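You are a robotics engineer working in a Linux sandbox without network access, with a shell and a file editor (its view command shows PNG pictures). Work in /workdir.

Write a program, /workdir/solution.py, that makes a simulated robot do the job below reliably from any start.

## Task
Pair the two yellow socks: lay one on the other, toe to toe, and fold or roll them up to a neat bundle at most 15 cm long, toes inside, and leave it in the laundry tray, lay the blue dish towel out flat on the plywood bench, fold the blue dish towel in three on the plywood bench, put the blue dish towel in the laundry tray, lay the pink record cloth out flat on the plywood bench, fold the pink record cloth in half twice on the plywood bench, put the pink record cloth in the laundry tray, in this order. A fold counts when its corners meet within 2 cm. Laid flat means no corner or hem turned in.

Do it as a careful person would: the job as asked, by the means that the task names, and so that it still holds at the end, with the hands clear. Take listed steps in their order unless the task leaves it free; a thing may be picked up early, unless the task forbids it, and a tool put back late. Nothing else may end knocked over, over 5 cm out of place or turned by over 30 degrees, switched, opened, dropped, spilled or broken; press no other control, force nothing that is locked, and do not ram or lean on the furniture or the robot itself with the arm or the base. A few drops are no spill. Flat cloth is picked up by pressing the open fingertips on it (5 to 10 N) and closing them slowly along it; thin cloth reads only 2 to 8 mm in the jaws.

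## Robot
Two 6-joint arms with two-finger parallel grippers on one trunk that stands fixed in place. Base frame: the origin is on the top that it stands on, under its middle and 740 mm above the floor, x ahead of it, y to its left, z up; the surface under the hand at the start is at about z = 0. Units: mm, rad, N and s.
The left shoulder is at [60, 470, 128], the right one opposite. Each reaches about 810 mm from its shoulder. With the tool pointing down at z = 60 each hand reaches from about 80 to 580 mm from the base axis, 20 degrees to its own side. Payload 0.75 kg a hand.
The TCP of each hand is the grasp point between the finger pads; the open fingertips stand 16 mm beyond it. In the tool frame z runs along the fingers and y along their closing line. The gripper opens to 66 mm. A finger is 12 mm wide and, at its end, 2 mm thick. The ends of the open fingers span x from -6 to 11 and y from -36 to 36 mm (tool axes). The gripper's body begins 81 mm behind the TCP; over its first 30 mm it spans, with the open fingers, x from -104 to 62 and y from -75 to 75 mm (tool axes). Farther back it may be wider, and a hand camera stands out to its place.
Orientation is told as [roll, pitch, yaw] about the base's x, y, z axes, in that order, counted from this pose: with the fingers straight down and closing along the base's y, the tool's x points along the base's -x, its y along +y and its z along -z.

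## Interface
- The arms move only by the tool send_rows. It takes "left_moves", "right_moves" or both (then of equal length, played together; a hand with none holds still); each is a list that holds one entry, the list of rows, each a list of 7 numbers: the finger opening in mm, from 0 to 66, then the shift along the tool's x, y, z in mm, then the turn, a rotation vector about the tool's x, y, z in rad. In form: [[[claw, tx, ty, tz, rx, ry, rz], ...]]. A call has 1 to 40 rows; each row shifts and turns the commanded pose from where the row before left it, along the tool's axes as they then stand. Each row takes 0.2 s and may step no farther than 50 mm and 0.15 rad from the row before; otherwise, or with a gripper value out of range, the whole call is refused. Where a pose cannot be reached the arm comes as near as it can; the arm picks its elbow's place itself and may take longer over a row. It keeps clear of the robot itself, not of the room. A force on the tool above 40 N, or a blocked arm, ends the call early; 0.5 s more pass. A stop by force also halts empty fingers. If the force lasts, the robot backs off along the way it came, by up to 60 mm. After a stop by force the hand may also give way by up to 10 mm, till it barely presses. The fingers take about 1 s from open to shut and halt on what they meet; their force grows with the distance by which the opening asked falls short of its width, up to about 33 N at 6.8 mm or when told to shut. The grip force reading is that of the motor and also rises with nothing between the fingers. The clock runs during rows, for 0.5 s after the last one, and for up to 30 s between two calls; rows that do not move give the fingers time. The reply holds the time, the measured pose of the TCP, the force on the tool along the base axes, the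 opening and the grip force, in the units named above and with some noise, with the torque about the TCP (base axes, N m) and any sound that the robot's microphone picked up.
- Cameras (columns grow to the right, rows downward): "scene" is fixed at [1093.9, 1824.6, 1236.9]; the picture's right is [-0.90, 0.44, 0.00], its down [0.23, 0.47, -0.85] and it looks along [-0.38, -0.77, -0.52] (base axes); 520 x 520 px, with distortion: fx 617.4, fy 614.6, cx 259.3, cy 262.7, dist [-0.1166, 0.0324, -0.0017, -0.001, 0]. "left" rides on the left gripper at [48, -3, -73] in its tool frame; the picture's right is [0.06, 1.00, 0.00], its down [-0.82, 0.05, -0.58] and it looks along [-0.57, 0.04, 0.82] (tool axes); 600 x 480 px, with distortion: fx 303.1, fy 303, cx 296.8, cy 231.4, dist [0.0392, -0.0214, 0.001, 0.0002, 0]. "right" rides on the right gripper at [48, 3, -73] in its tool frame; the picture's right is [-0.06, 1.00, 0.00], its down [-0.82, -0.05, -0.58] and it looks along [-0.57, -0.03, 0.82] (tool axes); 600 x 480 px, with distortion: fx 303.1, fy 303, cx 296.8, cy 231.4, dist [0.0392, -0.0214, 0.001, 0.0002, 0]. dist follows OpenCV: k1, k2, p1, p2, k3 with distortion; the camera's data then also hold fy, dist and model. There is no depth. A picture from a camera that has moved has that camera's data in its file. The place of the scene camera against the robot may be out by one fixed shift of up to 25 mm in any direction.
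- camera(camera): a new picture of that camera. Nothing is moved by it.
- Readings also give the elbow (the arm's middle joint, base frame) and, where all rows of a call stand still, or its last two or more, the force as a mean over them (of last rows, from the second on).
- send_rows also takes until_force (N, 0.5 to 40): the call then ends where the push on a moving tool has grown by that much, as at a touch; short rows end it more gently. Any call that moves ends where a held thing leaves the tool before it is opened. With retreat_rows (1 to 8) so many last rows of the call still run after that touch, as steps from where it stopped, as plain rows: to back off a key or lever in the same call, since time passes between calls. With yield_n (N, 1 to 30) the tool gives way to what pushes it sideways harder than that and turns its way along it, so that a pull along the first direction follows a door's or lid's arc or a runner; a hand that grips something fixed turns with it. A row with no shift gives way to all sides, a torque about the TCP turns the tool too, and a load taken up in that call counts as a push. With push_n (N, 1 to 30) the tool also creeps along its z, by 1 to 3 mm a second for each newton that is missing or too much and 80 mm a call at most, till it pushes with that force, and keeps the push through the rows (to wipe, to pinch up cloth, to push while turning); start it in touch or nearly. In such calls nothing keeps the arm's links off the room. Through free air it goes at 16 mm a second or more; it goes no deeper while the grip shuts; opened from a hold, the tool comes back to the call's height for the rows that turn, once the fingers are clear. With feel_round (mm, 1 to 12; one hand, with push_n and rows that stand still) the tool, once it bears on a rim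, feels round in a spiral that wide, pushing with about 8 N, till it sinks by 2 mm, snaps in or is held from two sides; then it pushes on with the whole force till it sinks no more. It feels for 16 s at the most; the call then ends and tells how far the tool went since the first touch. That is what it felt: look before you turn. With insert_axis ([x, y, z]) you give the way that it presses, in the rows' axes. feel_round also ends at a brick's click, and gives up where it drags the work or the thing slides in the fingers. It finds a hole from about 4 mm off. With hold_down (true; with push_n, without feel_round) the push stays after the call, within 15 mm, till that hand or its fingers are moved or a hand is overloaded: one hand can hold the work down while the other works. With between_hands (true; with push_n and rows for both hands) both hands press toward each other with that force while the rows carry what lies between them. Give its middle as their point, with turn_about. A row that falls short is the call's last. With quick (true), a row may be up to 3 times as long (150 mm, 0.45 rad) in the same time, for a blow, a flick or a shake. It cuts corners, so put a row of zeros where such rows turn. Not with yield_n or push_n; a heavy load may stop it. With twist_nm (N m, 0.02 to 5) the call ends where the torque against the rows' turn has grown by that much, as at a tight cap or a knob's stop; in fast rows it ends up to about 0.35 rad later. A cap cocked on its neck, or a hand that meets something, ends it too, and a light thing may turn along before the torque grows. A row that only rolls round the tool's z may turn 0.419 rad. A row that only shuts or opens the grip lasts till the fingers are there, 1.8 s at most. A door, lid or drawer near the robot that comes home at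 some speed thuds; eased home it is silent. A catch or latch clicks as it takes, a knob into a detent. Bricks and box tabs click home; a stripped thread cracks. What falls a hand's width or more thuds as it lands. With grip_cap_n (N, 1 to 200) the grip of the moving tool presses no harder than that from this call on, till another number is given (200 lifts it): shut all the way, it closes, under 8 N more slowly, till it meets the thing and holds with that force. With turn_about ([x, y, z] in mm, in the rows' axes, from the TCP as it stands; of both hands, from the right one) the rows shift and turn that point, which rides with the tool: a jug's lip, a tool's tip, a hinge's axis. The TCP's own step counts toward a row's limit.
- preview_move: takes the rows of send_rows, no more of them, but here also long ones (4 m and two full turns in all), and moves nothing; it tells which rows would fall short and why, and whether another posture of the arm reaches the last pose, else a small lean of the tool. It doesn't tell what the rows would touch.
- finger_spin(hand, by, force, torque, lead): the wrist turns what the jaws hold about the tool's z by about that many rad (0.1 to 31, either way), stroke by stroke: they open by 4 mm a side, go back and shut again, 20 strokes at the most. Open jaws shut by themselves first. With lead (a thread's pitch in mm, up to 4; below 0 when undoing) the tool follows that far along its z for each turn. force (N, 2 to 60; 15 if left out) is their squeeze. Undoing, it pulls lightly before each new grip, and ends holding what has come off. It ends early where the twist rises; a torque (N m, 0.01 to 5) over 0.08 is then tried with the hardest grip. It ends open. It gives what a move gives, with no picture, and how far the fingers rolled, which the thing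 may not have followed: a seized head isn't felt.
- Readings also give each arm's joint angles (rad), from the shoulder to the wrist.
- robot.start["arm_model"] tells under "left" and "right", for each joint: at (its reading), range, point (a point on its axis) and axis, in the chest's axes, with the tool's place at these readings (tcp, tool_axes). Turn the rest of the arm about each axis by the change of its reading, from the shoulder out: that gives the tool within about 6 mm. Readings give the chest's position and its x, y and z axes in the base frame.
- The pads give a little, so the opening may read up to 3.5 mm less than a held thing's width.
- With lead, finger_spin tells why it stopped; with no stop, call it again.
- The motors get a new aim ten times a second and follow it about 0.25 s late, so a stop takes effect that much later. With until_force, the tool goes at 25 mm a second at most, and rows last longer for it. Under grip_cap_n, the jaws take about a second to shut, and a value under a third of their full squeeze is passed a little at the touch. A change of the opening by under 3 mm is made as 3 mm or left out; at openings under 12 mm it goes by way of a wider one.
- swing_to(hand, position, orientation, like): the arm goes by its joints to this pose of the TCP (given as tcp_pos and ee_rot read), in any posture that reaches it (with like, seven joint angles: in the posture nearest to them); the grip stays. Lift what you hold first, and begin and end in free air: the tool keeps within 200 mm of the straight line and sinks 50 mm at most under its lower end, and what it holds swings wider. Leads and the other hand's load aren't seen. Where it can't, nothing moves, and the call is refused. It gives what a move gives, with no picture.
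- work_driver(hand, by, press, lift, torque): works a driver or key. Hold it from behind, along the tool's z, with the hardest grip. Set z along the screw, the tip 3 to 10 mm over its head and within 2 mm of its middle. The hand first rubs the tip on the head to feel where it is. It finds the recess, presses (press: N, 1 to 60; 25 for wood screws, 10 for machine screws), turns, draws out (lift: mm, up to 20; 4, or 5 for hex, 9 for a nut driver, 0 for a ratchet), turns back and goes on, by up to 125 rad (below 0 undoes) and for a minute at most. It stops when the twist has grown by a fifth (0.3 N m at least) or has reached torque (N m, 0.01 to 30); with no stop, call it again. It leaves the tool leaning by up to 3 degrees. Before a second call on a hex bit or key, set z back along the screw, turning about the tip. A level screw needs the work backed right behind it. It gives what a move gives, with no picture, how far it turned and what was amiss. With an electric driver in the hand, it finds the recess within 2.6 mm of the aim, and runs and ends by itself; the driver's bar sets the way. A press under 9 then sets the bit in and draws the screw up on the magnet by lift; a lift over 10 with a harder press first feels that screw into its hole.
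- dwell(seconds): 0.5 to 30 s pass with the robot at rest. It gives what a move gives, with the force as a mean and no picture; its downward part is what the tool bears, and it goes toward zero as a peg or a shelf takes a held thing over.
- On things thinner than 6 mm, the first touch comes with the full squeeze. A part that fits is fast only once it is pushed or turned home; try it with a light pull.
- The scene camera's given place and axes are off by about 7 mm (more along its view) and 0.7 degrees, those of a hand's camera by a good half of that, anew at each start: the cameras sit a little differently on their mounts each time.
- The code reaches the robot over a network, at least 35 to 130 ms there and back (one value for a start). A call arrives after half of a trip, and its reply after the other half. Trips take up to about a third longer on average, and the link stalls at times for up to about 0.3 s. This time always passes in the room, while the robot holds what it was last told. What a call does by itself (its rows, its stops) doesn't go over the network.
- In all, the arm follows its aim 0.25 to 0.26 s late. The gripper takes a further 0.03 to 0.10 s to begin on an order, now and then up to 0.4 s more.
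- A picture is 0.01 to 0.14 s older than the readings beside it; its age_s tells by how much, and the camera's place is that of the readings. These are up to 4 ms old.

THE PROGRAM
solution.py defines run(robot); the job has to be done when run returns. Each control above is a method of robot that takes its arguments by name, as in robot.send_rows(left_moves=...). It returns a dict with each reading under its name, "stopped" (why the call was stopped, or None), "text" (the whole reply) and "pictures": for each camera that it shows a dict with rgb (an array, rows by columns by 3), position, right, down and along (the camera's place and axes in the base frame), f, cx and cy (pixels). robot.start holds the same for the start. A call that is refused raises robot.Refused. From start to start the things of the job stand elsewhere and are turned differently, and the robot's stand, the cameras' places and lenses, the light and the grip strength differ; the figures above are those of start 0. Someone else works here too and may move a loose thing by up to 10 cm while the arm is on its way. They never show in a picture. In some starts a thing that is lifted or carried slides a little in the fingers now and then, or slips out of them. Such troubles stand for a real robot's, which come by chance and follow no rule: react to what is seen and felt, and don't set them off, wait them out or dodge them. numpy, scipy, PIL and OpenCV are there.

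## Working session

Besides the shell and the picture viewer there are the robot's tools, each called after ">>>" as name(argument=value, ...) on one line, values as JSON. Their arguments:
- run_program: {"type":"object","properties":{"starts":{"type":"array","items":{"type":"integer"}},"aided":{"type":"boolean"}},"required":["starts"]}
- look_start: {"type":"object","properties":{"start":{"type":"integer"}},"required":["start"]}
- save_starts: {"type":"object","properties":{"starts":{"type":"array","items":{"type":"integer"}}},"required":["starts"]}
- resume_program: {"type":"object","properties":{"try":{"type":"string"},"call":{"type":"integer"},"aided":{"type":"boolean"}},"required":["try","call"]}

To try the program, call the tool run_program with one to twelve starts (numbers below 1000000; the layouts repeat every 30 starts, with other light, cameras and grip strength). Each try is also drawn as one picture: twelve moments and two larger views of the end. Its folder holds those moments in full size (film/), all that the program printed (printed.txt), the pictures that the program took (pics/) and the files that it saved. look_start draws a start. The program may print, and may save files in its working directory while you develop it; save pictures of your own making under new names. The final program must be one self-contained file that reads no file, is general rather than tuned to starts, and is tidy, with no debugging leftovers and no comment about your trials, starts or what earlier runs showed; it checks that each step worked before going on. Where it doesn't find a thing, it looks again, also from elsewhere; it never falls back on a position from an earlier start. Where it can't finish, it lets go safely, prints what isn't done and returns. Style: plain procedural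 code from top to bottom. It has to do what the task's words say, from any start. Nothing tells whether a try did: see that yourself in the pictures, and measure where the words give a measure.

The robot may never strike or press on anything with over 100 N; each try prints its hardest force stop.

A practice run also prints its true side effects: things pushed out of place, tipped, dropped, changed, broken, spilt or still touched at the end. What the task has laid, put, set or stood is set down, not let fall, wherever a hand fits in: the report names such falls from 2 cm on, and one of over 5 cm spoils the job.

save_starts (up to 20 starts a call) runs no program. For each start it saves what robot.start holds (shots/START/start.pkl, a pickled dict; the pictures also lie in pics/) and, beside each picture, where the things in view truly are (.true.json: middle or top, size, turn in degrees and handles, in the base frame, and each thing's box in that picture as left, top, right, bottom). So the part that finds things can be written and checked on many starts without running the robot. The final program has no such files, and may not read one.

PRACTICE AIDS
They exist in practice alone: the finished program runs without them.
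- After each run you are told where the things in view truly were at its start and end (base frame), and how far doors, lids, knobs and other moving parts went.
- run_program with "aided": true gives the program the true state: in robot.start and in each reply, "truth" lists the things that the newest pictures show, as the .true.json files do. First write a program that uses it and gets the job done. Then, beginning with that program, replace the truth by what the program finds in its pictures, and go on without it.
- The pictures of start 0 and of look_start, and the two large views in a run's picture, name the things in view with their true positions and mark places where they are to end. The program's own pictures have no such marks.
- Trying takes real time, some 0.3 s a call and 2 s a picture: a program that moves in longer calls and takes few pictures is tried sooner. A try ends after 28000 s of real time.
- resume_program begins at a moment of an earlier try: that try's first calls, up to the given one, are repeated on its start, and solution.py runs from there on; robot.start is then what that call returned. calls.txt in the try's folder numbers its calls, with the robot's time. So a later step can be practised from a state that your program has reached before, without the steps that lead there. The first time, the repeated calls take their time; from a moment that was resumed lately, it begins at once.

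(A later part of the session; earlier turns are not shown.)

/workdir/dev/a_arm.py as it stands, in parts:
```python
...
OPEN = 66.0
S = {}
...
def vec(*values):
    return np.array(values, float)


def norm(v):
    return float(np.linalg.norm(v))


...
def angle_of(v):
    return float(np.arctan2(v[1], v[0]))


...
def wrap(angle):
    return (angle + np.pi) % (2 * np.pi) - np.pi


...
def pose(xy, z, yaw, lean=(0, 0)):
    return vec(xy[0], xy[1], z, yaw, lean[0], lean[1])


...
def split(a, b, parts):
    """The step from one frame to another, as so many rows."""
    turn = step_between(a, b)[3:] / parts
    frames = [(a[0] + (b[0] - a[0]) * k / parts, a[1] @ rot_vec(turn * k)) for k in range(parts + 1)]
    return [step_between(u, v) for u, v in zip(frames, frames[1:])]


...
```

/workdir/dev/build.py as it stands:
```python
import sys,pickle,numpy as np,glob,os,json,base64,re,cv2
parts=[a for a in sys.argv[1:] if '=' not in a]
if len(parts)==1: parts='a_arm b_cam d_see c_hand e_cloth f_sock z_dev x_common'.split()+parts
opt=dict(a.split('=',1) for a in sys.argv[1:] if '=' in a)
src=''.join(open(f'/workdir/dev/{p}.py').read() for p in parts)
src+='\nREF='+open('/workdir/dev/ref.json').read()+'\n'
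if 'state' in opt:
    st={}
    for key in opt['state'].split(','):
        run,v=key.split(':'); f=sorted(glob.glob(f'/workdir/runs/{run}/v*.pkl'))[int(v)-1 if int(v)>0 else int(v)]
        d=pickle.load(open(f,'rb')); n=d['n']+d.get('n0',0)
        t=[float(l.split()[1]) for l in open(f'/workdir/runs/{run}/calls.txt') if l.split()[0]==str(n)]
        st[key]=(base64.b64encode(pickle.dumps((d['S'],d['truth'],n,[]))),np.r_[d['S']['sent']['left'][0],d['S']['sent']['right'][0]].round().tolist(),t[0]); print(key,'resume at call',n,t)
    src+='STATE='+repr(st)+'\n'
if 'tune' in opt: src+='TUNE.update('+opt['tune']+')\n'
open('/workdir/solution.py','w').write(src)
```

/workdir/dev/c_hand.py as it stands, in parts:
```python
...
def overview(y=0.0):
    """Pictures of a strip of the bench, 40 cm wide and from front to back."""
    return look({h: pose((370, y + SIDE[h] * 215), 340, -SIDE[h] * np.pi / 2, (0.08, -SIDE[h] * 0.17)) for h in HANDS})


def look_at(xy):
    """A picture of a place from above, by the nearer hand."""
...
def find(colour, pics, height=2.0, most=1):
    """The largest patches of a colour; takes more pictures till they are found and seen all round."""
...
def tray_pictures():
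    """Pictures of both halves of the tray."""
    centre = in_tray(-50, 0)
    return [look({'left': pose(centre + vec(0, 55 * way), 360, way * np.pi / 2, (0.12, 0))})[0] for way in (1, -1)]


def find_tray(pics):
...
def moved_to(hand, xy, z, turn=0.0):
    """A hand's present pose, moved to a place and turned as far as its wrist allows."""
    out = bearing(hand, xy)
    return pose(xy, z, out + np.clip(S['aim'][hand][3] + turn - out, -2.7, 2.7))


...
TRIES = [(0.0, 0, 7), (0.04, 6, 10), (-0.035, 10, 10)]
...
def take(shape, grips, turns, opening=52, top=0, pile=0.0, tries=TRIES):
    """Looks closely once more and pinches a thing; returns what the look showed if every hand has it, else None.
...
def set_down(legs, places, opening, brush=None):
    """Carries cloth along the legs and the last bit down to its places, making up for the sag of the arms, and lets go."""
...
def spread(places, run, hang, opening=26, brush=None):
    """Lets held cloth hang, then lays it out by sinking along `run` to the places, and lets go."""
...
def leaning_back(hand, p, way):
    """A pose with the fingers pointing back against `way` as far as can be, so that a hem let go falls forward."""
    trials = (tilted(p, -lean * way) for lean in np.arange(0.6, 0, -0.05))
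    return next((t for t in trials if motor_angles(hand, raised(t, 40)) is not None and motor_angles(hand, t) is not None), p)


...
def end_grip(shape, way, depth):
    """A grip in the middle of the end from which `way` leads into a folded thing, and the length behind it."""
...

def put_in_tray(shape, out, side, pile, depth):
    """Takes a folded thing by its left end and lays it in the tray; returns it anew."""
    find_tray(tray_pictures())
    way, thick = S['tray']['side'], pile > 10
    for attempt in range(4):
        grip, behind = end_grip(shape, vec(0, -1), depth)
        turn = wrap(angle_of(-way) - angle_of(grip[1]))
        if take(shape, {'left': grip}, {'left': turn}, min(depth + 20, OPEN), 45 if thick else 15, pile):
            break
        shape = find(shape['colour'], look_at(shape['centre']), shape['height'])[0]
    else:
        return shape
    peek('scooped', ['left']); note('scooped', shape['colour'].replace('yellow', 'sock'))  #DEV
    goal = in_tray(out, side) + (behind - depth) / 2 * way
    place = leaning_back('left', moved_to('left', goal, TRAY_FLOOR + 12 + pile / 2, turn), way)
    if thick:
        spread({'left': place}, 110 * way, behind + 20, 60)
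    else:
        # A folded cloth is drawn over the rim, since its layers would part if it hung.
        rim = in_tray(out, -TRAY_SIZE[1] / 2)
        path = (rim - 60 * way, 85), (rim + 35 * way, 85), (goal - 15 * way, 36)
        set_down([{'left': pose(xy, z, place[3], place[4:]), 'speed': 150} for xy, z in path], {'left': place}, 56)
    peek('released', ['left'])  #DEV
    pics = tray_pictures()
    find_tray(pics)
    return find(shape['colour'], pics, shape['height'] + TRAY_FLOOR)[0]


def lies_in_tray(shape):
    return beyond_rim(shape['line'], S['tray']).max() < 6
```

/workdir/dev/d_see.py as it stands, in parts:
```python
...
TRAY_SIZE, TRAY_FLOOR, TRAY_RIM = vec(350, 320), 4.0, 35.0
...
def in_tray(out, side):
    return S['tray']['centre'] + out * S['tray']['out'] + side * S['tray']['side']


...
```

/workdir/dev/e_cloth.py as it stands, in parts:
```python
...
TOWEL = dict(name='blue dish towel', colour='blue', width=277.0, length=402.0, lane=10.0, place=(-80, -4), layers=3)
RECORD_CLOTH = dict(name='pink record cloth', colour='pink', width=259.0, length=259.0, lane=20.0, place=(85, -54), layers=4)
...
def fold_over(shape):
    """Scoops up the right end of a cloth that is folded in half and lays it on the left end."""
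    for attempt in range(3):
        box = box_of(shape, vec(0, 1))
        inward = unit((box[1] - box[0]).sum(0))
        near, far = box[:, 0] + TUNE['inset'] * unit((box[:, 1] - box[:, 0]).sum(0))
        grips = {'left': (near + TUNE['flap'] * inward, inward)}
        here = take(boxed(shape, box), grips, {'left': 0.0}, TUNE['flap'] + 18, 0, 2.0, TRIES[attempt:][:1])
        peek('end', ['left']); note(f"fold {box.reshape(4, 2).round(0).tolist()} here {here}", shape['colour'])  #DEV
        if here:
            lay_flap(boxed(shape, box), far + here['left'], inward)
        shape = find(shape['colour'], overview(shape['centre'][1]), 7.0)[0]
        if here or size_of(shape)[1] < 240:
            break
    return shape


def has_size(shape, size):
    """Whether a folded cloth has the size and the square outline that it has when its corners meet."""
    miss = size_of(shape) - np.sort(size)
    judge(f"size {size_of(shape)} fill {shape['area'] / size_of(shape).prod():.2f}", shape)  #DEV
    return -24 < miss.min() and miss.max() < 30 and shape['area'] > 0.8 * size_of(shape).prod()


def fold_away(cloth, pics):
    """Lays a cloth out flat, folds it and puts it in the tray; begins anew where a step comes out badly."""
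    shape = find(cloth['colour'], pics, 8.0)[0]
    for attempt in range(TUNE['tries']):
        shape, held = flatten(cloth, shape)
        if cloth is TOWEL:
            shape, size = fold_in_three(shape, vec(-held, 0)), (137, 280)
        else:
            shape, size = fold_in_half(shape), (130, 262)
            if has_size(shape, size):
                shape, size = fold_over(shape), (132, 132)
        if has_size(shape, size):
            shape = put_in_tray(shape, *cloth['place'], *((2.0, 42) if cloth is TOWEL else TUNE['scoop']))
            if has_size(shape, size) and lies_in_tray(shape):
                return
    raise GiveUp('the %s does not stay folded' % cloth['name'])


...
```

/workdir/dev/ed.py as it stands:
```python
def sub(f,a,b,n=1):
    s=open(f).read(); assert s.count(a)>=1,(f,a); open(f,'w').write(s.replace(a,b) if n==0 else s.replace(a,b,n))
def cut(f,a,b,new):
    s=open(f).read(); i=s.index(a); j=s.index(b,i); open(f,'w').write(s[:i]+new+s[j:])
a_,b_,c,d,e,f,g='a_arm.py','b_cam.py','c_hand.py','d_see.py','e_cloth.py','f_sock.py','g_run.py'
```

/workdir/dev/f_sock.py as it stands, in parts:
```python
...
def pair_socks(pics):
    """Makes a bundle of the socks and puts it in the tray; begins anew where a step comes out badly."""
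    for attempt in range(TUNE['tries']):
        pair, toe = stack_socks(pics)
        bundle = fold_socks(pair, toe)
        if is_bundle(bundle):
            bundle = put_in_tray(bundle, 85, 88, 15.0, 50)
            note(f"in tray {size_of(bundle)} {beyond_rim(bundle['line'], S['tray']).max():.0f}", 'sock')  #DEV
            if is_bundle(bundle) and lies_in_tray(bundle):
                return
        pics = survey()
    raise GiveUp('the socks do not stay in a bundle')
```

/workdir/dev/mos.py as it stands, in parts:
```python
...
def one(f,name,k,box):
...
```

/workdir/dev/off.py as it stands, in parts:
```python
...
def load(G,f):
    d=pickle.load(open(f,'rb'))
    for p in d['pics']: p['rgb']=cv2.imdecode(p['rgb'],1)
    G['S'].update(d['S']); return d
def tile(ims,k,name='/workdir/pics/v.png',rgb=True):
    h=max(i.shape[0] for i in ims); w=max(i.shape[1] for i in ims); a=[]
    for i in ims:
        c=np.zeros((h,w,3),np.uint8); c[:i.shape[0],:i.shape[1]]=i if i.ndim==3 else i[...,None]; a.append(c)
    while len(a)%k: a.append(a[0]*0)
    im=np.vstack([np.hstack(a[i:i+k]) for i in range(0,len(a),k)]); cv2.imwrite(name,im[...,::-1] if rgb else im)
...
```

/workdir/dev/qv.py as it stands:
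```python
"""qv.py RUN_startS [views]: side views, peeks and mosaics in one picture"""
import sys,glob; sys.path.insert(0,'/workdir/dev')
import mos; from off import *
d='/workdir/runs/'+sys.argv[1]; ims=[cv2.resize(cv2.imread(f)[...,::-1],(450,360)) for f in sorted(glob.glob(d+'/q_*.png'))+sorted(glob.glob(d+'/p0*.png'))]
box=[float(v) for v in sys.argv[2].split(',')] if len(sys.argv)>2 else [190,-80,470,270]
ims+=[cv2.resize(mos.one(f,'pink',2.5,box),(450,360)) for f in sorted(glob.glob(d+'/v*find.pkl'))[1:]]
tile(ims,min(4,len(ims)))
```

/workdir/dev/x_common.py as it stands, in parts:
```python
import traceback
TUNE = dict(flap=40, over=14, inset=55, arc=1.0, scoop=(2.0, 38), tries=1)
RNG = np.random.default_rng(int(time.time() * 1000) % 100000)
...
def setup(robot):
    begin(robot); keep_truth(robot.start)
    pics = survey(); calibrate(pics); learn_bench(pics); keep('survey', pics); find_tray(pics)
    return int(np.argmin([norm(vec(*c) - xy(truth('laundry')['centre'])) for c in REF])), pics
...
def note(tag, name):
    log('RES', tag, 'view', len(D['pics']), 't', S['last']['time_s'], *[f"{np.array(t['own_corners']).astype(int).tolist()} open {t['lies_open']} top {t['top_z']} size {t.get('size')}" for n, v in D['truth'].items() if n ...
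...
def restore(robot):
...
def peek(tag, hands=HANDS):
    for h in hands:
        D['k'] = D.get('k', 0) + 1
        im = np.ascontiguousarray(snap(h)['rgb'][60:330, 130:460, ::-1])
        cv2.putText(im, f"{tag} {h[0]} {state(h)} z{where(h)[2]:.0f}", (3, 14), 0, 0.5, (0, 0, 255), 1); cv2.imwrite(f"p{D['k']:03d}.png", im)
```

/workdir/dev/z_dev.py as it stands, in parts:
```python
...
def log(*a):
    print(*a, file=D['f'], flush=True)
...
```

View /workdir/pics/v.png

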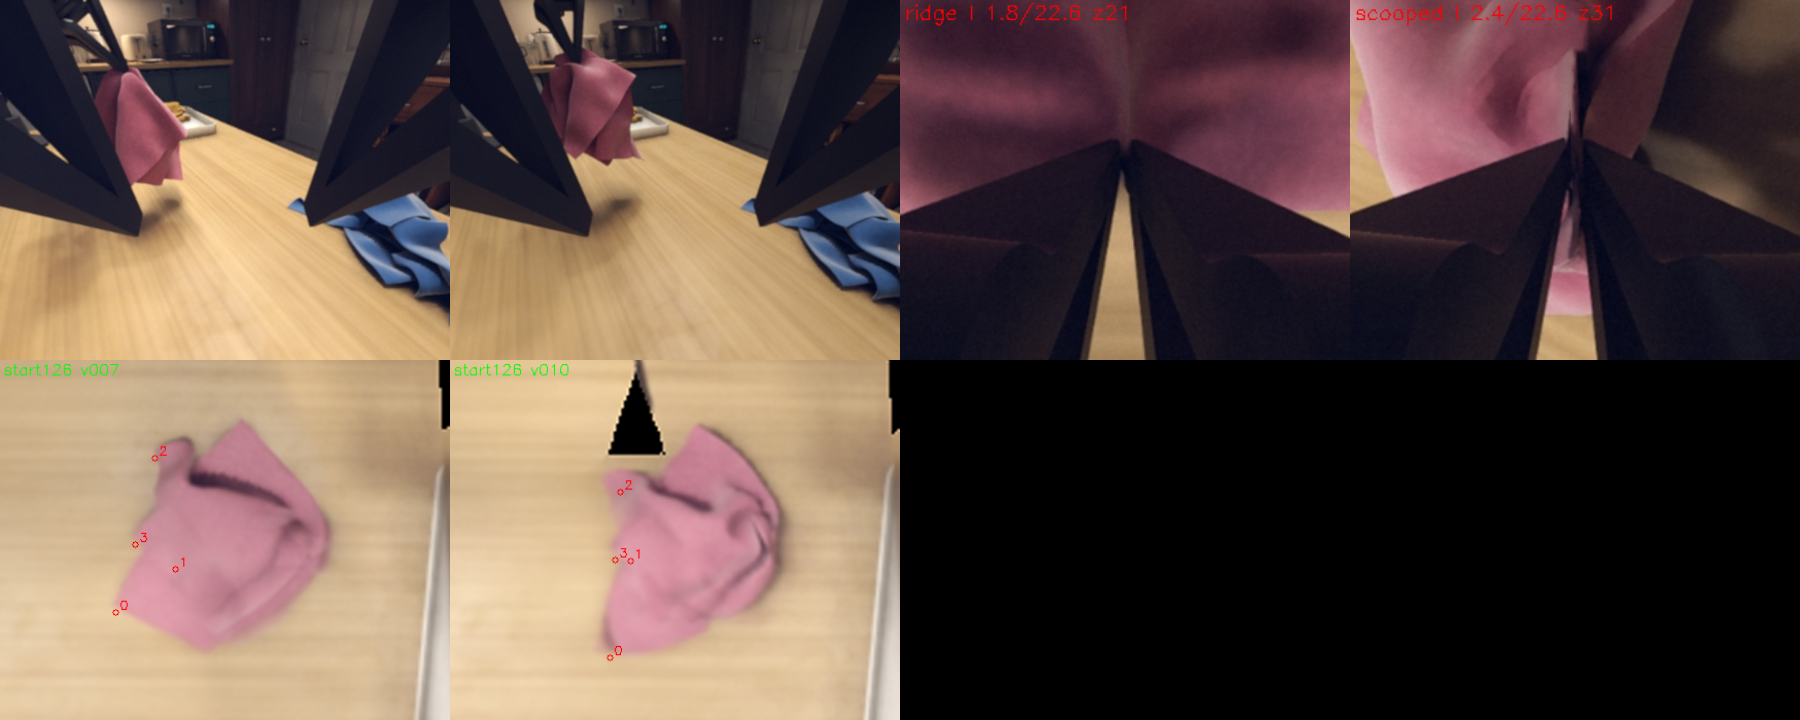

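```bash
cd /workdir/dev; python3 - <<'E'
from ed import *
cut(c,'def put_in_tray','def lies_in_tray','''def put_in_tray(shape, out, side, end, pile, depth):
    """Takes a folded thing by its left (1) or right (-1) end and lays it in the tray; returns it anew."""
    find_tray(tray_pictures())
    way, thick = end * S['tray']['side'], pile > 10
    for attempt in range(4):
        grip, behind = end_grip(shape, vec(0, -end), depth)
        turn = wrap(angle_of(-way) - angle_of(grip[1]))
        if take(shape, {'left': grip}, {'left': turn}, min(depth + 20, OPEN), 45 if thick else 20, pile):
            break
        shape = find(shape['colour'], look_at(shape['centre']), shape['height'])[0]
    else:
        return shape
    peek('scooped', ['left']); note('scooped', shape['colour'].replace('yellow', 'sock'))  #DEV
    goal = in_tray(out, side) + (behind - depth) / 2 * way
    place = leaning_back('left', moved_to('left', goal, TRAY_FLOOR + 12 + pile / 2, turn), way)
    if behind < 150:
        spread({'left': place}, 110 * way, behind + 20, 60)
    else:
        # A long cloth is drawn over the rim, since its layers would part if it hung.
        rim = in_tray(out, -TRAY_SIZE[1] / 2)
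        path = (rim - 60 * way, 85), (rim + 35 * way, 85), (goal - 15 * way, 36)
        set_down([{'left': pose(xy, z, place[3], place[4:]), 'speed': 150} for xy, z in path], {'left': place}, 56)
    peek('released', ['left'])  #DEV
    pics = tray_pictures()
    find_tray(pics)
    return find(shape['colour'], pics, shape['height'] + TRAY_FLOOR)[0]


''')
sub(f,"put_in_tray(bundle, 85, 88, 15.0, 50)","put_in_tray(bundle, 85, 90, 1, 15.0, 50)")
sub(e,"*((2.0, 42) if cloth is TOWEL else TUNE['scoop'])","*((1, TUNE['towel'], 42) if cloth is TOWEL else (-1, *TUNE['scoop']))")
sub(e,"TUNE['flap'] + 18, 0, 2.0, TRIES[attempt:][:1]","min(TUNE['flap'] + 18, OPEN), 0, TUNE['pile'], TRIES[attempt:][:1]")
sub('x_common.py',"TUNE = dict(flap=40, over=14, inset=55, arc=1.0, scoop=(2.0, 38), tries=1)","TUNE = dict(flap=50, over=10, inset=100, arc=1.0, pile=2.5, scoop=(6.0, 42), towel=3.5, tries=1, more=1)")
E
cat > x12.py <<'E'
def main(robot):
    key, pics = restore(robot) if 'STATE' in globals() else setup(robot); log('RES', TUNE)
    shape = find('pink', overview(60), 6.0)[0]
    shape = fold_over(shape); has_size(shape, (1, 1))
    if TUNE['more']:
        has_size(put_in_tray(shape, *RECORD_CLOTH['place'], -1, *TUNE['scoop']), (1, 1))
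E
python3 build.py x12; python3 dry.py 0 half; grep -E "RES|Error" /tmp/dry/log.txt | cut -c1-100; python3 build.py x12 state=028_start126:16
```

```text
RES tray (array([454., 432.]), np.float64(0.0)) 0.54 [488.0, 440.0, 18.0] 85.0
RES {'flap': 50, 'over': 10, 'inset': 100, 'arc': 1.0, 'pile': 2.5, 'scoop': (6.0, 42), 'towel': 3.5
RES pinch 66.0 7 2.5 {'left': 'err=[-1.  3.] z=-3 F=10 -> 2/20 lean=[0. 0.] roll=0.000'}
RES fold [[342.0, -96.0], [212.0, -96.0], [342.0, 167.0], [212.0, 163.0]] here {'left': array([-2., 
RES over [ 0. -2.] view 0 t 21.8 [[416, -369, 1], [390, -295, 1], [405, -178, 1], [388, -298, 36]] o
RES down {'left': array([ 0., -0., -4.])}
RES laid [240.01 123.57] view 0 t 26.0 [[416, -369, 1], [390, -295, 1], [405, -178, 1], [388, -298, 
RES size [130. 264.] fill 1.01 sides [[131.0, 127.0], [264.0, 261.0]] off [[73, -273], [47, -199], [
RES tray (array([438., 450.]), np.float64(0.0)) 0.48 [488.0, 440.0, 18.0] 85.0
RES pinch 62 7 6.0 {'left': 'err=[-1.  3.] z=-13 F=10 -> 2/20 lean=[ 0.12 -0.  ] roll=0.000'}
RES scooped view 0 t 48.0 [[416, -369, 1], [390, -295, 1], [405, -178, 1], [388, -298, 36]] open 0.2
RES down {'left': array([ -0.,   0., -10.])}
RES tray (array([462., 450.]), np.float64(0.0)) 0.48 [488.0, 440.0, 18.0] 85.0
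RES size [126. 256.] fill 1.02 sides [[126.0, 126.0], [257.0, 253.0]] off [[78, -281], [52, -207], [
RES end wall 19:09:39
028_start126:16 resume at call 115 [150.9]
```

>>> resume_program(try="028_start126", call=115, aided=true)

```text
start 126: the program ran to its end; ended at 205 s after 47 calls; force stops 0; side effects: none; picture: runs/030_start126/film.png
truly, at the start (base frame, mm): wash tray top [464.0, 410.0, 4.0], turned 85.0 degrees; yellow sock middle [526.0, 46.0, 3.0], its own corners (two of the hem, then the upper outer ends) [[635.0, 196.0, 6.0], [452.0, 85.0, 2.0], [464.0, -139.0, 3.0], [539.0, -130.0, 6.0]], the middle of its top edge [548.0, 67.0, 2.0], 100% lying open; yellow sock middle [158.0, 211.0, 14.0], its own corners (two of the hem, then the upper outer ends) [[106.0, 230.0, 7.0], [214.0, 196.0, 1.0], [221.0, 246.0, 2.0], [221.0, 182.0, 13.0]], the middle of its top edge [129.0, 195.0, 22.0], 38% lying open; blue dish towel middle [578.0, -303.0, 24.0], its own corners [[550.0, -447.0, 1.0], [510.0, -336.0, 1.0], [518.0, -180.0, 1.0], [544.0, -315.0, 45.0]], 21% lying open; plywood bench top [310.0, 50.0, 0.0], turned 90.0 degrees; pink record cloth middle [339.0, -301.0, 15.0], its own corners [[437.0, -355.0, 1.0], [380.0, -302.0, 1.0], [311.0, -188.0, 1.0], [304.0, -273.0, 19.0]], 33% lying open; laundry tray middle [464.0, 410.0, 18.0], turned 85.0 degrees
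truly, at the end (base frame, mm): wash tray top [465.0, 409.0, 4.0], turned 85.0 degrees; yellow sock middle [568.0, 468.0, 15.0], its own corners (two of the hem, then the upper outer ends) [[579.0, 497.0, 5.0], [520.0, 434.0, 5.0], [581.0, 469.0, 6.0], [612.0, 459.0, 6.0]], the middle of its top edge [588.0, 442.0, 44.0], 37% lying open; yellow sock middle [554.0, 491.0, 34.0], its own corners (two of the hem, then the upper outer ends) [[501.0, 480.0, 12.0], [588.0, 515.0, 17.0], [539.0, 519.0, 14.0], [593.0, 531.0, 22.0]], the middle of its top edge [557.0, 464.0, 34.0], 29% lying open; blue dish towel middle [578.0, -303.0, 24.0], its own corners [[550.0, -447.0, 1.0], [510.0, -336.0, 1.0], [518.0, -180.0, 1.0], [544.0, -315.0, 45.0]], 21% lying open; plywood bench top [310.0, 50.0, 0.0], turned 90.0 degrees; pink record cloth middle [552.0, 358.0, 10.0], its own corners [[497.0, 428.0, 13.0], [506.0, 426.0, 17.0], [503.0, 433.0, 21.0], [507.0, 408.0, 23.0]], 26% lying open; laundry tray middle [465.0, 409.0, 18.0], turned 85.0 degrees; teal mailer left inner wall middle [300.0, -428.0, -168.0], turned to 0.0 degrees (shut 90.0, open 0.0)
truly, parts that move: teal mailer left inner wall turns from 90 (shut) to 0 (open) degrees: 0 at the start, 0 to 0 on the way, 0 at the end
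```

```bash
cd /workdir/dev; python3 fl.py 030 | cut -c1-170; grep -E "RES (pinch|down)" ../runs/030*/log.txt | cut -c1-150; sed -i 's/ims+=\[cv2.resize(mos.one(f,.pink.,2.5,box),(450,360)) for f in sorted(glob.glob(d+.\/v\*find.pkl.))\[1:\]\]/def around(f):\n    c=[t for n,v in pickle.load(open(f,"rb"))["truth"].items() if "pink" in n for t in v][0]["centre"]; return [c[0]-120,c[1]-150,c[0]+120,c[1]+150]\nims+=[cv2.resize(mos.one(f,"pink",3,around(f)),(450,360)) for f in sorted(glob.glob(d+"\/v*find.pkl"))[1:]]/; s/^import sys,glob;/import sys,glob,pickle;/' qv.py; python3 qv.py 030_start126
```

```text
== start126
   fold   0 0  v4 [[228,191,1],[233,188,11],[231,-27,22],[234,-26,15]] top 41 
   over [4. 6.]  v4 [[229,192,2],[233,189,11],[231,80,51],[233,81,44]] top 71 
   laid [250.21 148.23]  v4 [[229,193,3],[230,191,4],[219,165,13],[229,154,13]] top 28 spread 39
   size [134.21 141.12] fill 0.97  v7 [[221,189,1],[222,186,2],[222,201,1],[226,173,17]] top 22 spread 28
   scooped 9.2/2.4/23.3 v10 [[225,210,1],[226,207,2],[230,220,2],[233,189,18]] top 47 spread 31
   size [131.45 1394] fill 0.93  v13 [[497,428,13],[506,426,17],[503,433,21],[507,408,23]] top 33 spread 25
RES pinch 66.0 7 2.5 {'left': 'err=[-0.  1.] z=3 F=12.3 -> 2.6/7.6 lean=[0. 0.] roll=0.000'}
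RES down {'left': array([ 1., -2.,  8.])}
RES pinch 62 7 6.0 {'left': 'err=[-2.  1.] z=4 F=9.2 -> 2.4/23.3 lean=[0. 0.] roll=0.000'}
RES down {'left': array([1., 1., 0.])}
```

View /workdir/pics/v.png

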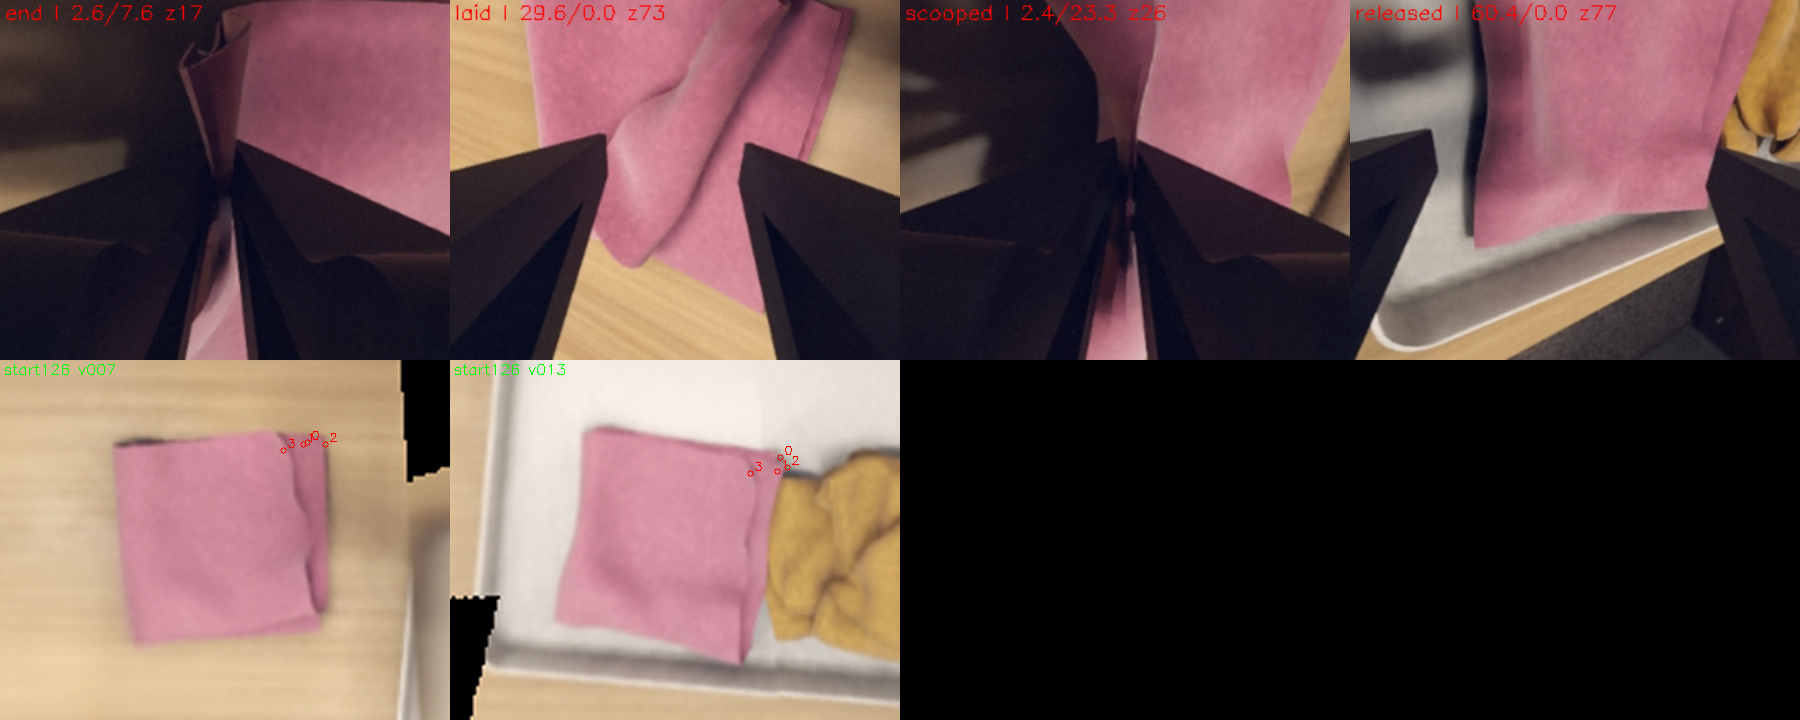

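```bash
cd /workdir/dev; python3 build.py x12 state=028_start126:16 tune="inset=32,flap=48,over=8,more=0"
```

```text
028_start126:16 resume at call 115 [150.9]
```

>>> resume_program(try="028_start126", call=115, aided=true)

```text
start 126: the program ran to its end; ended at 180 s after 29 calls; force stops 0; side effects: none; picture: runs/031_start126/film.png
truly, at the start (base frame, mm): wash tray top [464.0, 410.0, 4.0], turned 85.0 degrees; yellow sock middle [526.0, 46.0, 3.0], its own corners (two of the hem, then the upper outer ends) [[635.0, 196.0, 6.0], [452.0, 85.0, 2.0], [464.0, -139.0, 3.0], [539.0, -130.0, 6.0]], the middle of its top edge [548.0, 67.0, 2.0], 100% lying open; yellow sock middle [158.0, 211.0, 14.0], its own corners (two of the hem, then the upper outer ends) [[106.0, 230.0, 7.0], [214.0, 196.0, 1.0], [221.0, 246.0, 2.0], [221.0, 182.0, 13.0]], the middle of its top edge [129.0, 195.0, 22.0], 38% lying open; blue dish towel middle [578.0, -303.0, 24.0], its own corners [[550.0, -447.0, 1.0], [510.0, -336.0, 1.0], [518.0, -180.0, 1.0], [544.0, -315.0, 45.0]], 21% lying open; plywood bench top [310.0, 50.0, 0.0], turned 90.0 degrees; pink record cloth middle [339.0, -301.0, 15.0], its own corners [[437.0, -355.0, 1.0], [380.0, -302.0, 1.0], [311.0, -188.0, 1.0], [304.0, -273.0, 19.0]], 33% lying open; laundry tray middle [464.0, 410.0, 18.0], turned 85.0 degrees
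truly, at the end (base frame, mm): wash tray top [464.0, 410.0, 4.0], turned 85.0 degrees; yellow sock middle [567.0, 470.0, 17.0], its own corners (two of the hem, then the upper outer ends) [[577.0, 498.0, 5.0], [523.0, 433.0, 5.0], [580.0, 470.0, 6.0], [611.0, 460.0, 6.0]], the middle of its top edge [586.0, 451.0, 50.0], 37% lying open; yellow sock middle [553.0, 494.0, 35.0], its own corners (two of the hem, then the upper outer ends) [[501.0, 481.0, 12.0], [587.0, 516.0, 17.0], [538.0, 520.0, 14.0], [591.0, 533.0, 22.0]], the middle of its top edge [556.0, 467.0, 35.0], 30% lying open; blue dish towel middle [578.0, -303.0, 24.0], its own corners [[550.0, -447.0, 1.0], [510.0, -336.0, 1.0], [518.0, -180.0, 1.0], [544.0, -315.0, 45.0]], 21% lying open; plywood bench top [310.0, 50.0, 0.0], turned 90.0 degrees; pink record cloth middle [294.0, 142.0, 6.0], its own corners [[227.0, 194.0, 2.0], [230.0, 190.0, 9.0], [247.0, 171.0, 18.0], [255.0, 129.0, 34.0]], 23% lying open; teal mailer left inner wall middle [300.0, -428.0, -168.0], turned to 0.0 degrees (shut 90.0, open 0.0)
truly, parts that move: teal mailer left inner wall turns from 90 (shut) to 0 (open) degrees: 0 at the start, 0 to 0 on the way, 0 at the end
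```

```bash
cd /workdir/dev; python3 fl.py 031 | cut -c1-170; grep -E "RES (pinch|down)" ../runs/031*/log.txt | cut -c1-150; python3 qv.py 031_start126
```

```text
== start126
   fold   0 0  v4 [[231,177,2],[235,173,11],[273,-57,3],[268,-54,1]] top 38 
   over [18. -6.]  v4 [[231,177,2],[234,172,11],[273,53,25],[268,63,20]] top 64 
   laid [318.33 135.21]  v4 [[232,179,2],[236,175,9],[240,129,10],[256,103,7]] top 33 spread 80
   size [119.87 134. ] fill 0.98  v7 [[227,194,2],[230,190,9],[247,171,18],[255,129,34]] top 35 spread 71
RES pinch 66 7 2.5 {'left': 'err=[2. 0.] z=3 F=14.7 -> 2.5/23.2 lean=[0.09 0.  ] roll=0.000'}
RES down {'left': array([-1., -1.,  6.])}
```

View /workdir/pics/v.png

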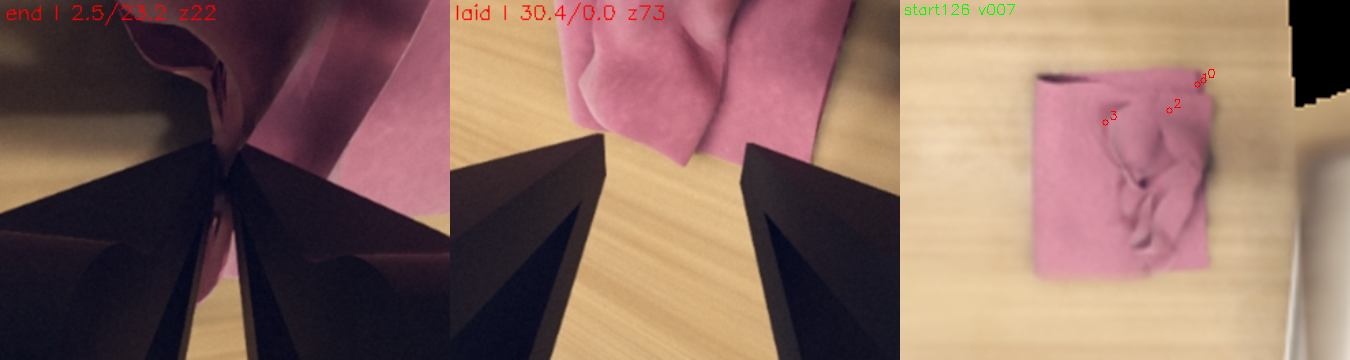

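```bash
cd /workdir/dev; cat > /tmp/t.py <<'E'
import sys,glob; sys.path.insert(0,'/workdir/dev')
from off import *
ims=[]
for k in (0,1):
  for s in (128,144,110,130,143,123):
    fs=sorted(glob.glob(f'/workdir/runs/028_start{s}/p0*.png'))
    im=cv2.imread(fs[-4+k])[...,::-1].copy(); im=np.clip(255*(im/255.)**0.7,0,255).astype(np.uint8); cv2.putText(im,str(s),(3,260),0,0.6,(0,255,0),2); ims.append(cv2.resize(im,(315,258)))
tile(ims,6)
E
python3 /tmp/t.py; python3 fl.py 028 pink 144,147 | cut -c1-150
```

```text
== start144
   fold   0 0   2 -2  v17 [[455,147,5],[242,140,2],[242,-121,2],[457,-111,6]] top 41 
   laid  v17 [[225,195,2],[223,188,4],[222,-73,4],[225,-68,1]] top 12 
   size [132. 278.] fill 0.99  v20 [[221,193,2],[220,187,4],[215,-70,5],[218,-66,1]] top 11 
   fold   4 8  v21 [[224,190,2],[222,184,4],[242,-53,54],[275,-45,4]] top 56 
   over [-2. -8.]  v21 [[224,190,2],[222,184,4],[225,84,78],[274,77,50]] top 79 
   laid [288.57 173.59]  v21 [[224,191,1],[223,184,2],[216,201,10],[232,199,20]] top 22 spread 18
   size [134.74 139.41] fill 0.98  v24 [[222,187,1],[220,180,1],[213,197,6],[222,195,16]] top 21 spread 18
   scooped 14.0/2.2/7.5 v27 [[225,191,3],[223,185,6],[240,187,52],[237,170,69]] top 69 spread 24
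   size [140.48 239.63] fill 0.83  v31 [[410,209,1],[417,201,1],[498,420,9],[504,425,14]] top 41 
== start147
   fold   2 2  -2 -2  v22 [[250,-174,14],[206,85,1],[385,143,1],[445,-110,1]] top 42 
   laid  v22 [[227,-69,18],[229,193,1],[244,217,1],[226,-44,11]] top 25 
   size [131.94 290.45] fill 0.91  v25 [[222,-67,18],[228,192,1],[241,216,1],[221,-42,11]] top 23 
   fold    2 -2  v26 [[269,-25,33],[228,200,1],[242,222,1],[236,-27,31]] top 43 
   over [0. 4.]  v26 [[273,86,63],[228,200,1],[241,223,1],[243,86,61]] top 73 
   laid [291.25 177.67]  v26 [[267,231,1],[227,203,1],[240,223,1],[237,206,7]] top 39 spread 49
   size [133.65 143.2 ] fill 0.91  v29 [[267,229,1],[226,200,1],[239,221,1],[234,204,6]] top 33 spread 50
   scooped 11.9/2.0/21.2 v32 [[272,206,44],[230,196,1],[240,217,2],[240,187,37]] top 50 spread 43
   size [141.28 246.72] fill 0.79  v35 [[505,447,5],[431,231,4],[431,212,1],[475,450,8]] top 41 
```

View /workdir/pics/v.png

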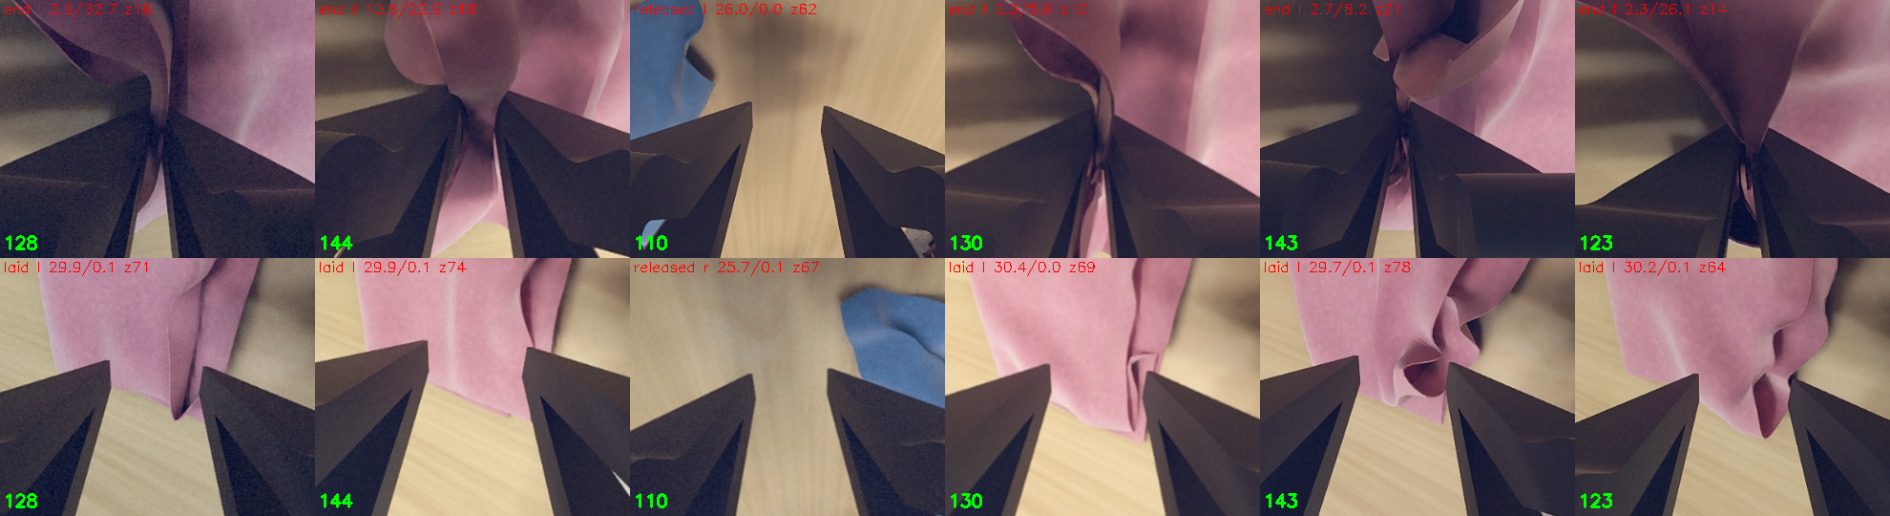

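```bash
cd /workdir/dev; cat > f1.py <<'E'
"""fold 1 of the pink cloth: planned crease against the true middle line, and the outcome"""
import re,glob,sys,ast,numpy as np
np.set_printoptions(precision=0,suppress=True,linewidth=200)
def cs(l): return np.array(ast.literal_eval(re.search(r't \S+ (\[\[.*?\]\]) open',l).group(1)),float)
for run in sys.argv[1:]:
  for d in sorted(glob.glob(f'/workdir/runs/{run}_start*')):
    A=open(d+'/log.txt').read().split('\n'); L=[l for l in A if l.startswith('RES')]
    for i,l in enumerate(L):
        if l.startswith('RES fold') and 'None' not in l.split('view')[0]:
            box=np.array(ast.literal_eval(re.search(r'fold (\[\[.*?\]\])',l).group(1))); s=sorted([np.linalg.norm(box[0]-box[1]),np.linalg.norm(box[0]-box[2])])
            if not(230<s[0] and s[1]<290): continue
            pre=[m for m in L[:i] if m.startswith('RES flatten')][-1]; c=cs(pre)
            idx=[int(np.linalg.norm(c[:,:2]-b,axis=1).argmin()) for b in box]; t=c[idx]
            after=next((m for m in L[i:] if m.startswith('RES size')),None)
            if not after: continue
            a=cs(after)[idx]; u=box[2]+box[3]-box[0]-box[1]; u/=np.linalg.norm(u)
            pin=[m for m in L[:i] if m.startswith('RES pinch')][-1]
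            print(d.split('/')[-1][:3],d.split('start')[1].rjust(3),'skew %3.0f'%np.degrees(np.arctan2(u[1],u[0])),'true-box',str((t[:,:2]-box).astype(int).tolist()).replace(' ',''),'z',t[:,2],'| top-bottom R',(a[0]-a[2])[:2],'L',(a[1]-a[3])[:2],'|',' '.join(re.findall(r'err=(\[.*?\])',pin)).replace('.',''),re.findall(r'-> ([\d.]+)/',pin),re.sub(r"[^-0-9 ]","",l.split('here')[1].split('view')[0]).split())
E
python3 f1.py 026 027 028 | cut -c1-220
```

```text
Traceback (most recent call last):
  File "/workdir/dev/f1.py", line 10, in <module>
    box=np.array(ast.literal_eval(re.search(r'fold (\[\[.*?\]\])',l).group(1))); s=sorted([np.linalg.norm(box[0]-box[1]),np.linalg.norm(box[0]-box[2])])
                                  ^^^^^^^^^^^^^^^^^^^^^^^^^^^^^^^^^^^^^^^^
AttributeError: 'NoneType' object has no attribute 'group'
```

```bash
cd /workdir/dev; sed -i "s/if l.startswith('RES fold') and/if l.startswith('RES fold [[') and/" f1.py; python3 f1.py 026 027 028 | cut -c1-220
```

```text
028 110 skew   5 true-box [[9,-1],[7,0],[10,0],[4,1]] z [ 1. 11.  1.  1.] | top-bottom R [ 7. -8.] L [ 3. -5.] | [ 1 -0] [3 0] ['1.7', '2.1'] ['0', '0', '0', '0']
028 123 skew   3 true-box [[5,3],[5,-4],[5,0],[9,-4]] z [1. 1. 9. 1.] | top-bottom R [ 2. 15.] L [22. 15.] | [-1  1] [ 1 -1] ['1.8', '1.6'] ['0', '2', '0', '0']
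028 126 skew   0 true-box [[8,-1],[12,0],[6,2],[6,1]] z [11. 10.  1.  1.] | top-bottom R [-2. -3.] L [ 5. -3.] | [ 2 -1] [1 1] ['2.2', '2.0'] ['0', '2', '0', '0']
028 128 skew  -6 true-box [[-1,4],[6,-3],[-3,0],[-5,0]] z [12. 12.  3.  1.] | top-bottom R [9. 5.] L [ 3. -2.] | [1 0] [-1 -4] ['1.9', '2.3'] ['-2', '2', '-2', '0']
028 130 skew  -4 true-box [[6,-7],[6,0],[-2,-4],[-5,-1]] z [ 1.  6. 11.  2.] | top-bottom R [ -4. -11.] L [-4. -4.] | [2 0] [3 1] ['1.9', '1.9'] ['-2', '2', '2', '-2']
028 131 skew   9 true-box [[7,2],[12,2],[0,1],[4,-1]] z [14.  1. 19.  7.] | top-bottom R [-27. -73.] L [-23. -28.] | [ 3 -3] [ 1 -3] ['2.0', '2.0'] ['2', '2', '0', '0']
028 134 skew   8 true-box [[-2,0],[17,-10],[-2,5],[-7,-6]] z [6. 1. 9. 1.] | top-bottom R [-12.  39.] L [118.  31.] | [2 1] ['2.0'] ['2', '2', '0', '-2']
028 136 skew  -5 true-box [[-1,-1],[7,3],[9,2],[-2,2]] z [9. 8. 3. 1.] | top-bottom R [-1. 12.] L [-1. 15.] | [1 1] [5 1] ['1.5', '2.1'] ['-2', '2', '0', '-2']
028 143 skew  -2 true-box [[-1,-4],[-3,-2],[-7,-1],[-4,1]] z [ 1.  1. 11.  1.] | top-bottom R [-17. -21.] L [-1. -9.] | [0 3] [ 2 -1] ['2.0', '2.0'] ['-2', '0', '0', '-2']
028 144 skew   2 true-box [[-9,1],[2,-12],[0,3],[-1,-9]] z [4. 2. 6. 4.] | top-bottom R [-3. -4.] L [-1. -6.] | [2 0] [3 0] ['2.2', '2.2'] ['0', '0', '2', '-2']
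028 147 skew  15 true-box [[4,-1],[3,-1],[1,8],[-3,-1]] z [16.  1.  1.  1.] | top-bottom R [  1. -25.] L [-13. -24.] | [2 0] [-1 -0] ['2.1', '1.7'] ['2', '2', '-2', '-2']
```

```bash
cd /workdir/dev; python3 - <<'E'
s=open('f1.py').read()
s=s.replace("            pin=[m","""            def shear(q):
                a_=q[2]+q[3]-q[0]-q[1]; b_=q[1]+q[3]-q[0]-q[2]; return a_@b_/np.linalg.norm(b_)/2
            def skews(q):
                b_=q[1]+q[3]-q[0]-q[2]; b_=b_/np.linalg.norm(b_); return np.array([(q[0]-q[2])@b_,(q[1]-q[3])@b_])
            print(d.split('start')[1].rjust(3),'near-far along hem: true',skews(t[:,:2]),'box',skews(box),'result',(a[0]-a[2])[1],(a[1]-a[3])[1]); continue
            pin=[m""")
open('/tmp/f1b.py','w').write(s)
E
python3 /tmp/f1b.py 028
```

```text
110 near-far along hem: true [-4. -5.] box [-7. -8.] result -8.0 -5.0
123 near-far along hem: true [7. 7.] box [5. 9.] result 15.0 15.0
126 near-far along hem: true [-3. -5.] box [ 2. -2.] result -3.0 -3.0
128 near-far along hem: true [10. -1.] box [8. 4.] result 5.0 -2.0
130 near-far along hem: true [-18. -10.] box [-18. -14.] result -11.0 -4.0
131 near-far along hem: true [-14.  -7.] box [-10.  -4.] result -73.0 -28.0
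134 near-far along hem: true [-24. -36.] box [-13. -24.] result 39.0 31.0
136 near-far along hem: true [12.  9.] box [14.  6.] result 12.0 15.0
143 near-far along hem: true [ -6. -11.] box [-3. -8.] result -21.0 -9.0
144 near-far along hem: true [-18. -11.] box [-11.  -3.] result -4.0 -6.0
147 near-far along hem: true [-26. -16.] box [-19. -18.] result -25.0 -24.0
```

```bash
cd /workdir/dev; cat > /tmp/t.py <<'E'
import re,glob,sys,ast,numpy as np
def cs(l): return np.array(ast.literal_eval(re.search(r't \S+ (\[\[.*?\]\]) open',l).group(1)),float)
for run in ('026','027','028'):
  for d in sorted(glob.glob(f'/workdir/runs/{run}_start*')):
    out=[]
    for l in open(d+'/log.txt'):
        if l.startswith('RES stretch'): out.append('S')
        if l.startswith('RES trail'): out.append('T')
        if l.startswith('RES lay'): out.append('L')
        if l.startswith('RES flatten'):
            if ' 0 share' in l: out.append('|')
            c=cs(l)[:,:2]; s=np.linalg.norm(c-np.roll(c,1,0),axis=1)
            if s.min()>240 and float(l.split()[4])>0.9: out.append(('b' if s.max()>330 else 'p')+'%+.0f'%(np.linalg.norm(c[0]-c[2])-np.linalg.norm(c[1]-c[3])))
    print(run,d.split('start')[1],' '.join(out))
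E
python3 /tmp/t.py
```

```text
026 61 T | T L S L S L T S L p+18
026 62 | T S L L L L T L T S L L b+32
026 65 T | T L S L T L L S L S L
026 66 | T S L S L L b+4 L b+9 | T T T T
026 67 T | T L L p-6 | T S L
026 71 | T S L S L p+2 | T S L S L S L S L b+7 L
026 72 T T | T L L L p+15
026 74 | T S L L T S L b+2 L b+10 | T T L
026 77 | T T S L S L S L S L S L T T L b+46 L b+28
026 80 | T S L L L | T S L S L L b+8 L L
026 83 | T T T T S L S L L p-3 p-2 L p+6 | T
026 84 | T S L L L L | T S L S L
027 100 | T L S L L S L T T T S L L b+34 b+18 L b+43 b+27 | T T
027 101 | T L L p+10 | T S L L b+22 b+12
027 104 | T S L L L L T T S L L b+37 b+28 L b+32 L
027 106 | T T S L L L p+8 | T S L L L b+20
027 109 | T S L b+48 L b+9 L b-24 L b+75 L b+25 L L b-40 b-79 L L b-1 | T L
027 110 | T S L S L T S L L S L S L S L L L L
027 113 | T S L S L L p+15 | T T T T L S L L T T
027 114 | T S L L S L S L p+29 | T S L b+32 L b+28 b+15
027 117 | T T L L p-1 | T S L L S L L b+20
027 93 | T L L L L p+29 p+10 | T S L S L S L S L L b-3
027 96 | T S L L b+11 L b+5 | T L S L T T T T T S L
027 98 | T L L T L L p-2 p+4 | T S L L b+7 b+0
028 109 | T S L L L S L L b+22 | T T T L
028 110 | T L L p-8 p-2 L p+7 | T S L L L S L
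028 123 | T L L L p+17 p+14 L p+10 | T S L L L
028 126 | T L L p+6 | T S L L b+14
028 128 | T L S L L T L L p-6 | T S L
028 130 | T L L L p+20 | T S L L b+11 L b+7 b+5
028 131 | T S L p+15 | T S L L b+27 L b+7 b+7
028 134 | T S L L | T T S L L b+27 L b+11 L b+87
028 136 | T L L p+15 | T T S L L b+16 b+16
028 143 | T T L p+12 | T L L b+18 L b+12 L b+4
028 144 | T S L S L p+20 | T S L S L T S L T T
028 147 | T L S L L p+30 | T S L S L b-20 L
```

```bash
cd /workdir/dev; cat > /tmp/t.py <<'E'
import sys,glob,json; sys.path.insert(0,'/workdir/dev')
from off import *
import mos
G=mos.G
ims=[cv2.resize(cv2.imread(f'/workdir/shots/{s}/pics/000_scene.png')[...,::-1],(460,460)) for s in (0,7,13,22)]
ims+=[cv2.resize(mos.one(f'/workdir/runs/028_start{s}/v001_survey.pkl','pink',1.5,[-30,-598,760,100]),(460,460)) for s in (126,128,130,143)]
tile(ims,4)
for s in range(30):
    t=[t for t in json.load(open(f'/workdir/shots/{s}/pics/000_scene.true.json'))['things'] if 'bench' in t['name']][0]
    print(s,t['centre'],t['size'],t['yaw'],end='; ')
E
python3 /tmp/t.py
```

```text
Traceback (most recent call last):
  File "/tmp/t.py", line 10, in <module>
    print(s,t['centre'],t['size'],t['yaw'],end='; ')
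            ~^^^^^^^^^^
KeyError: 'centre'
```

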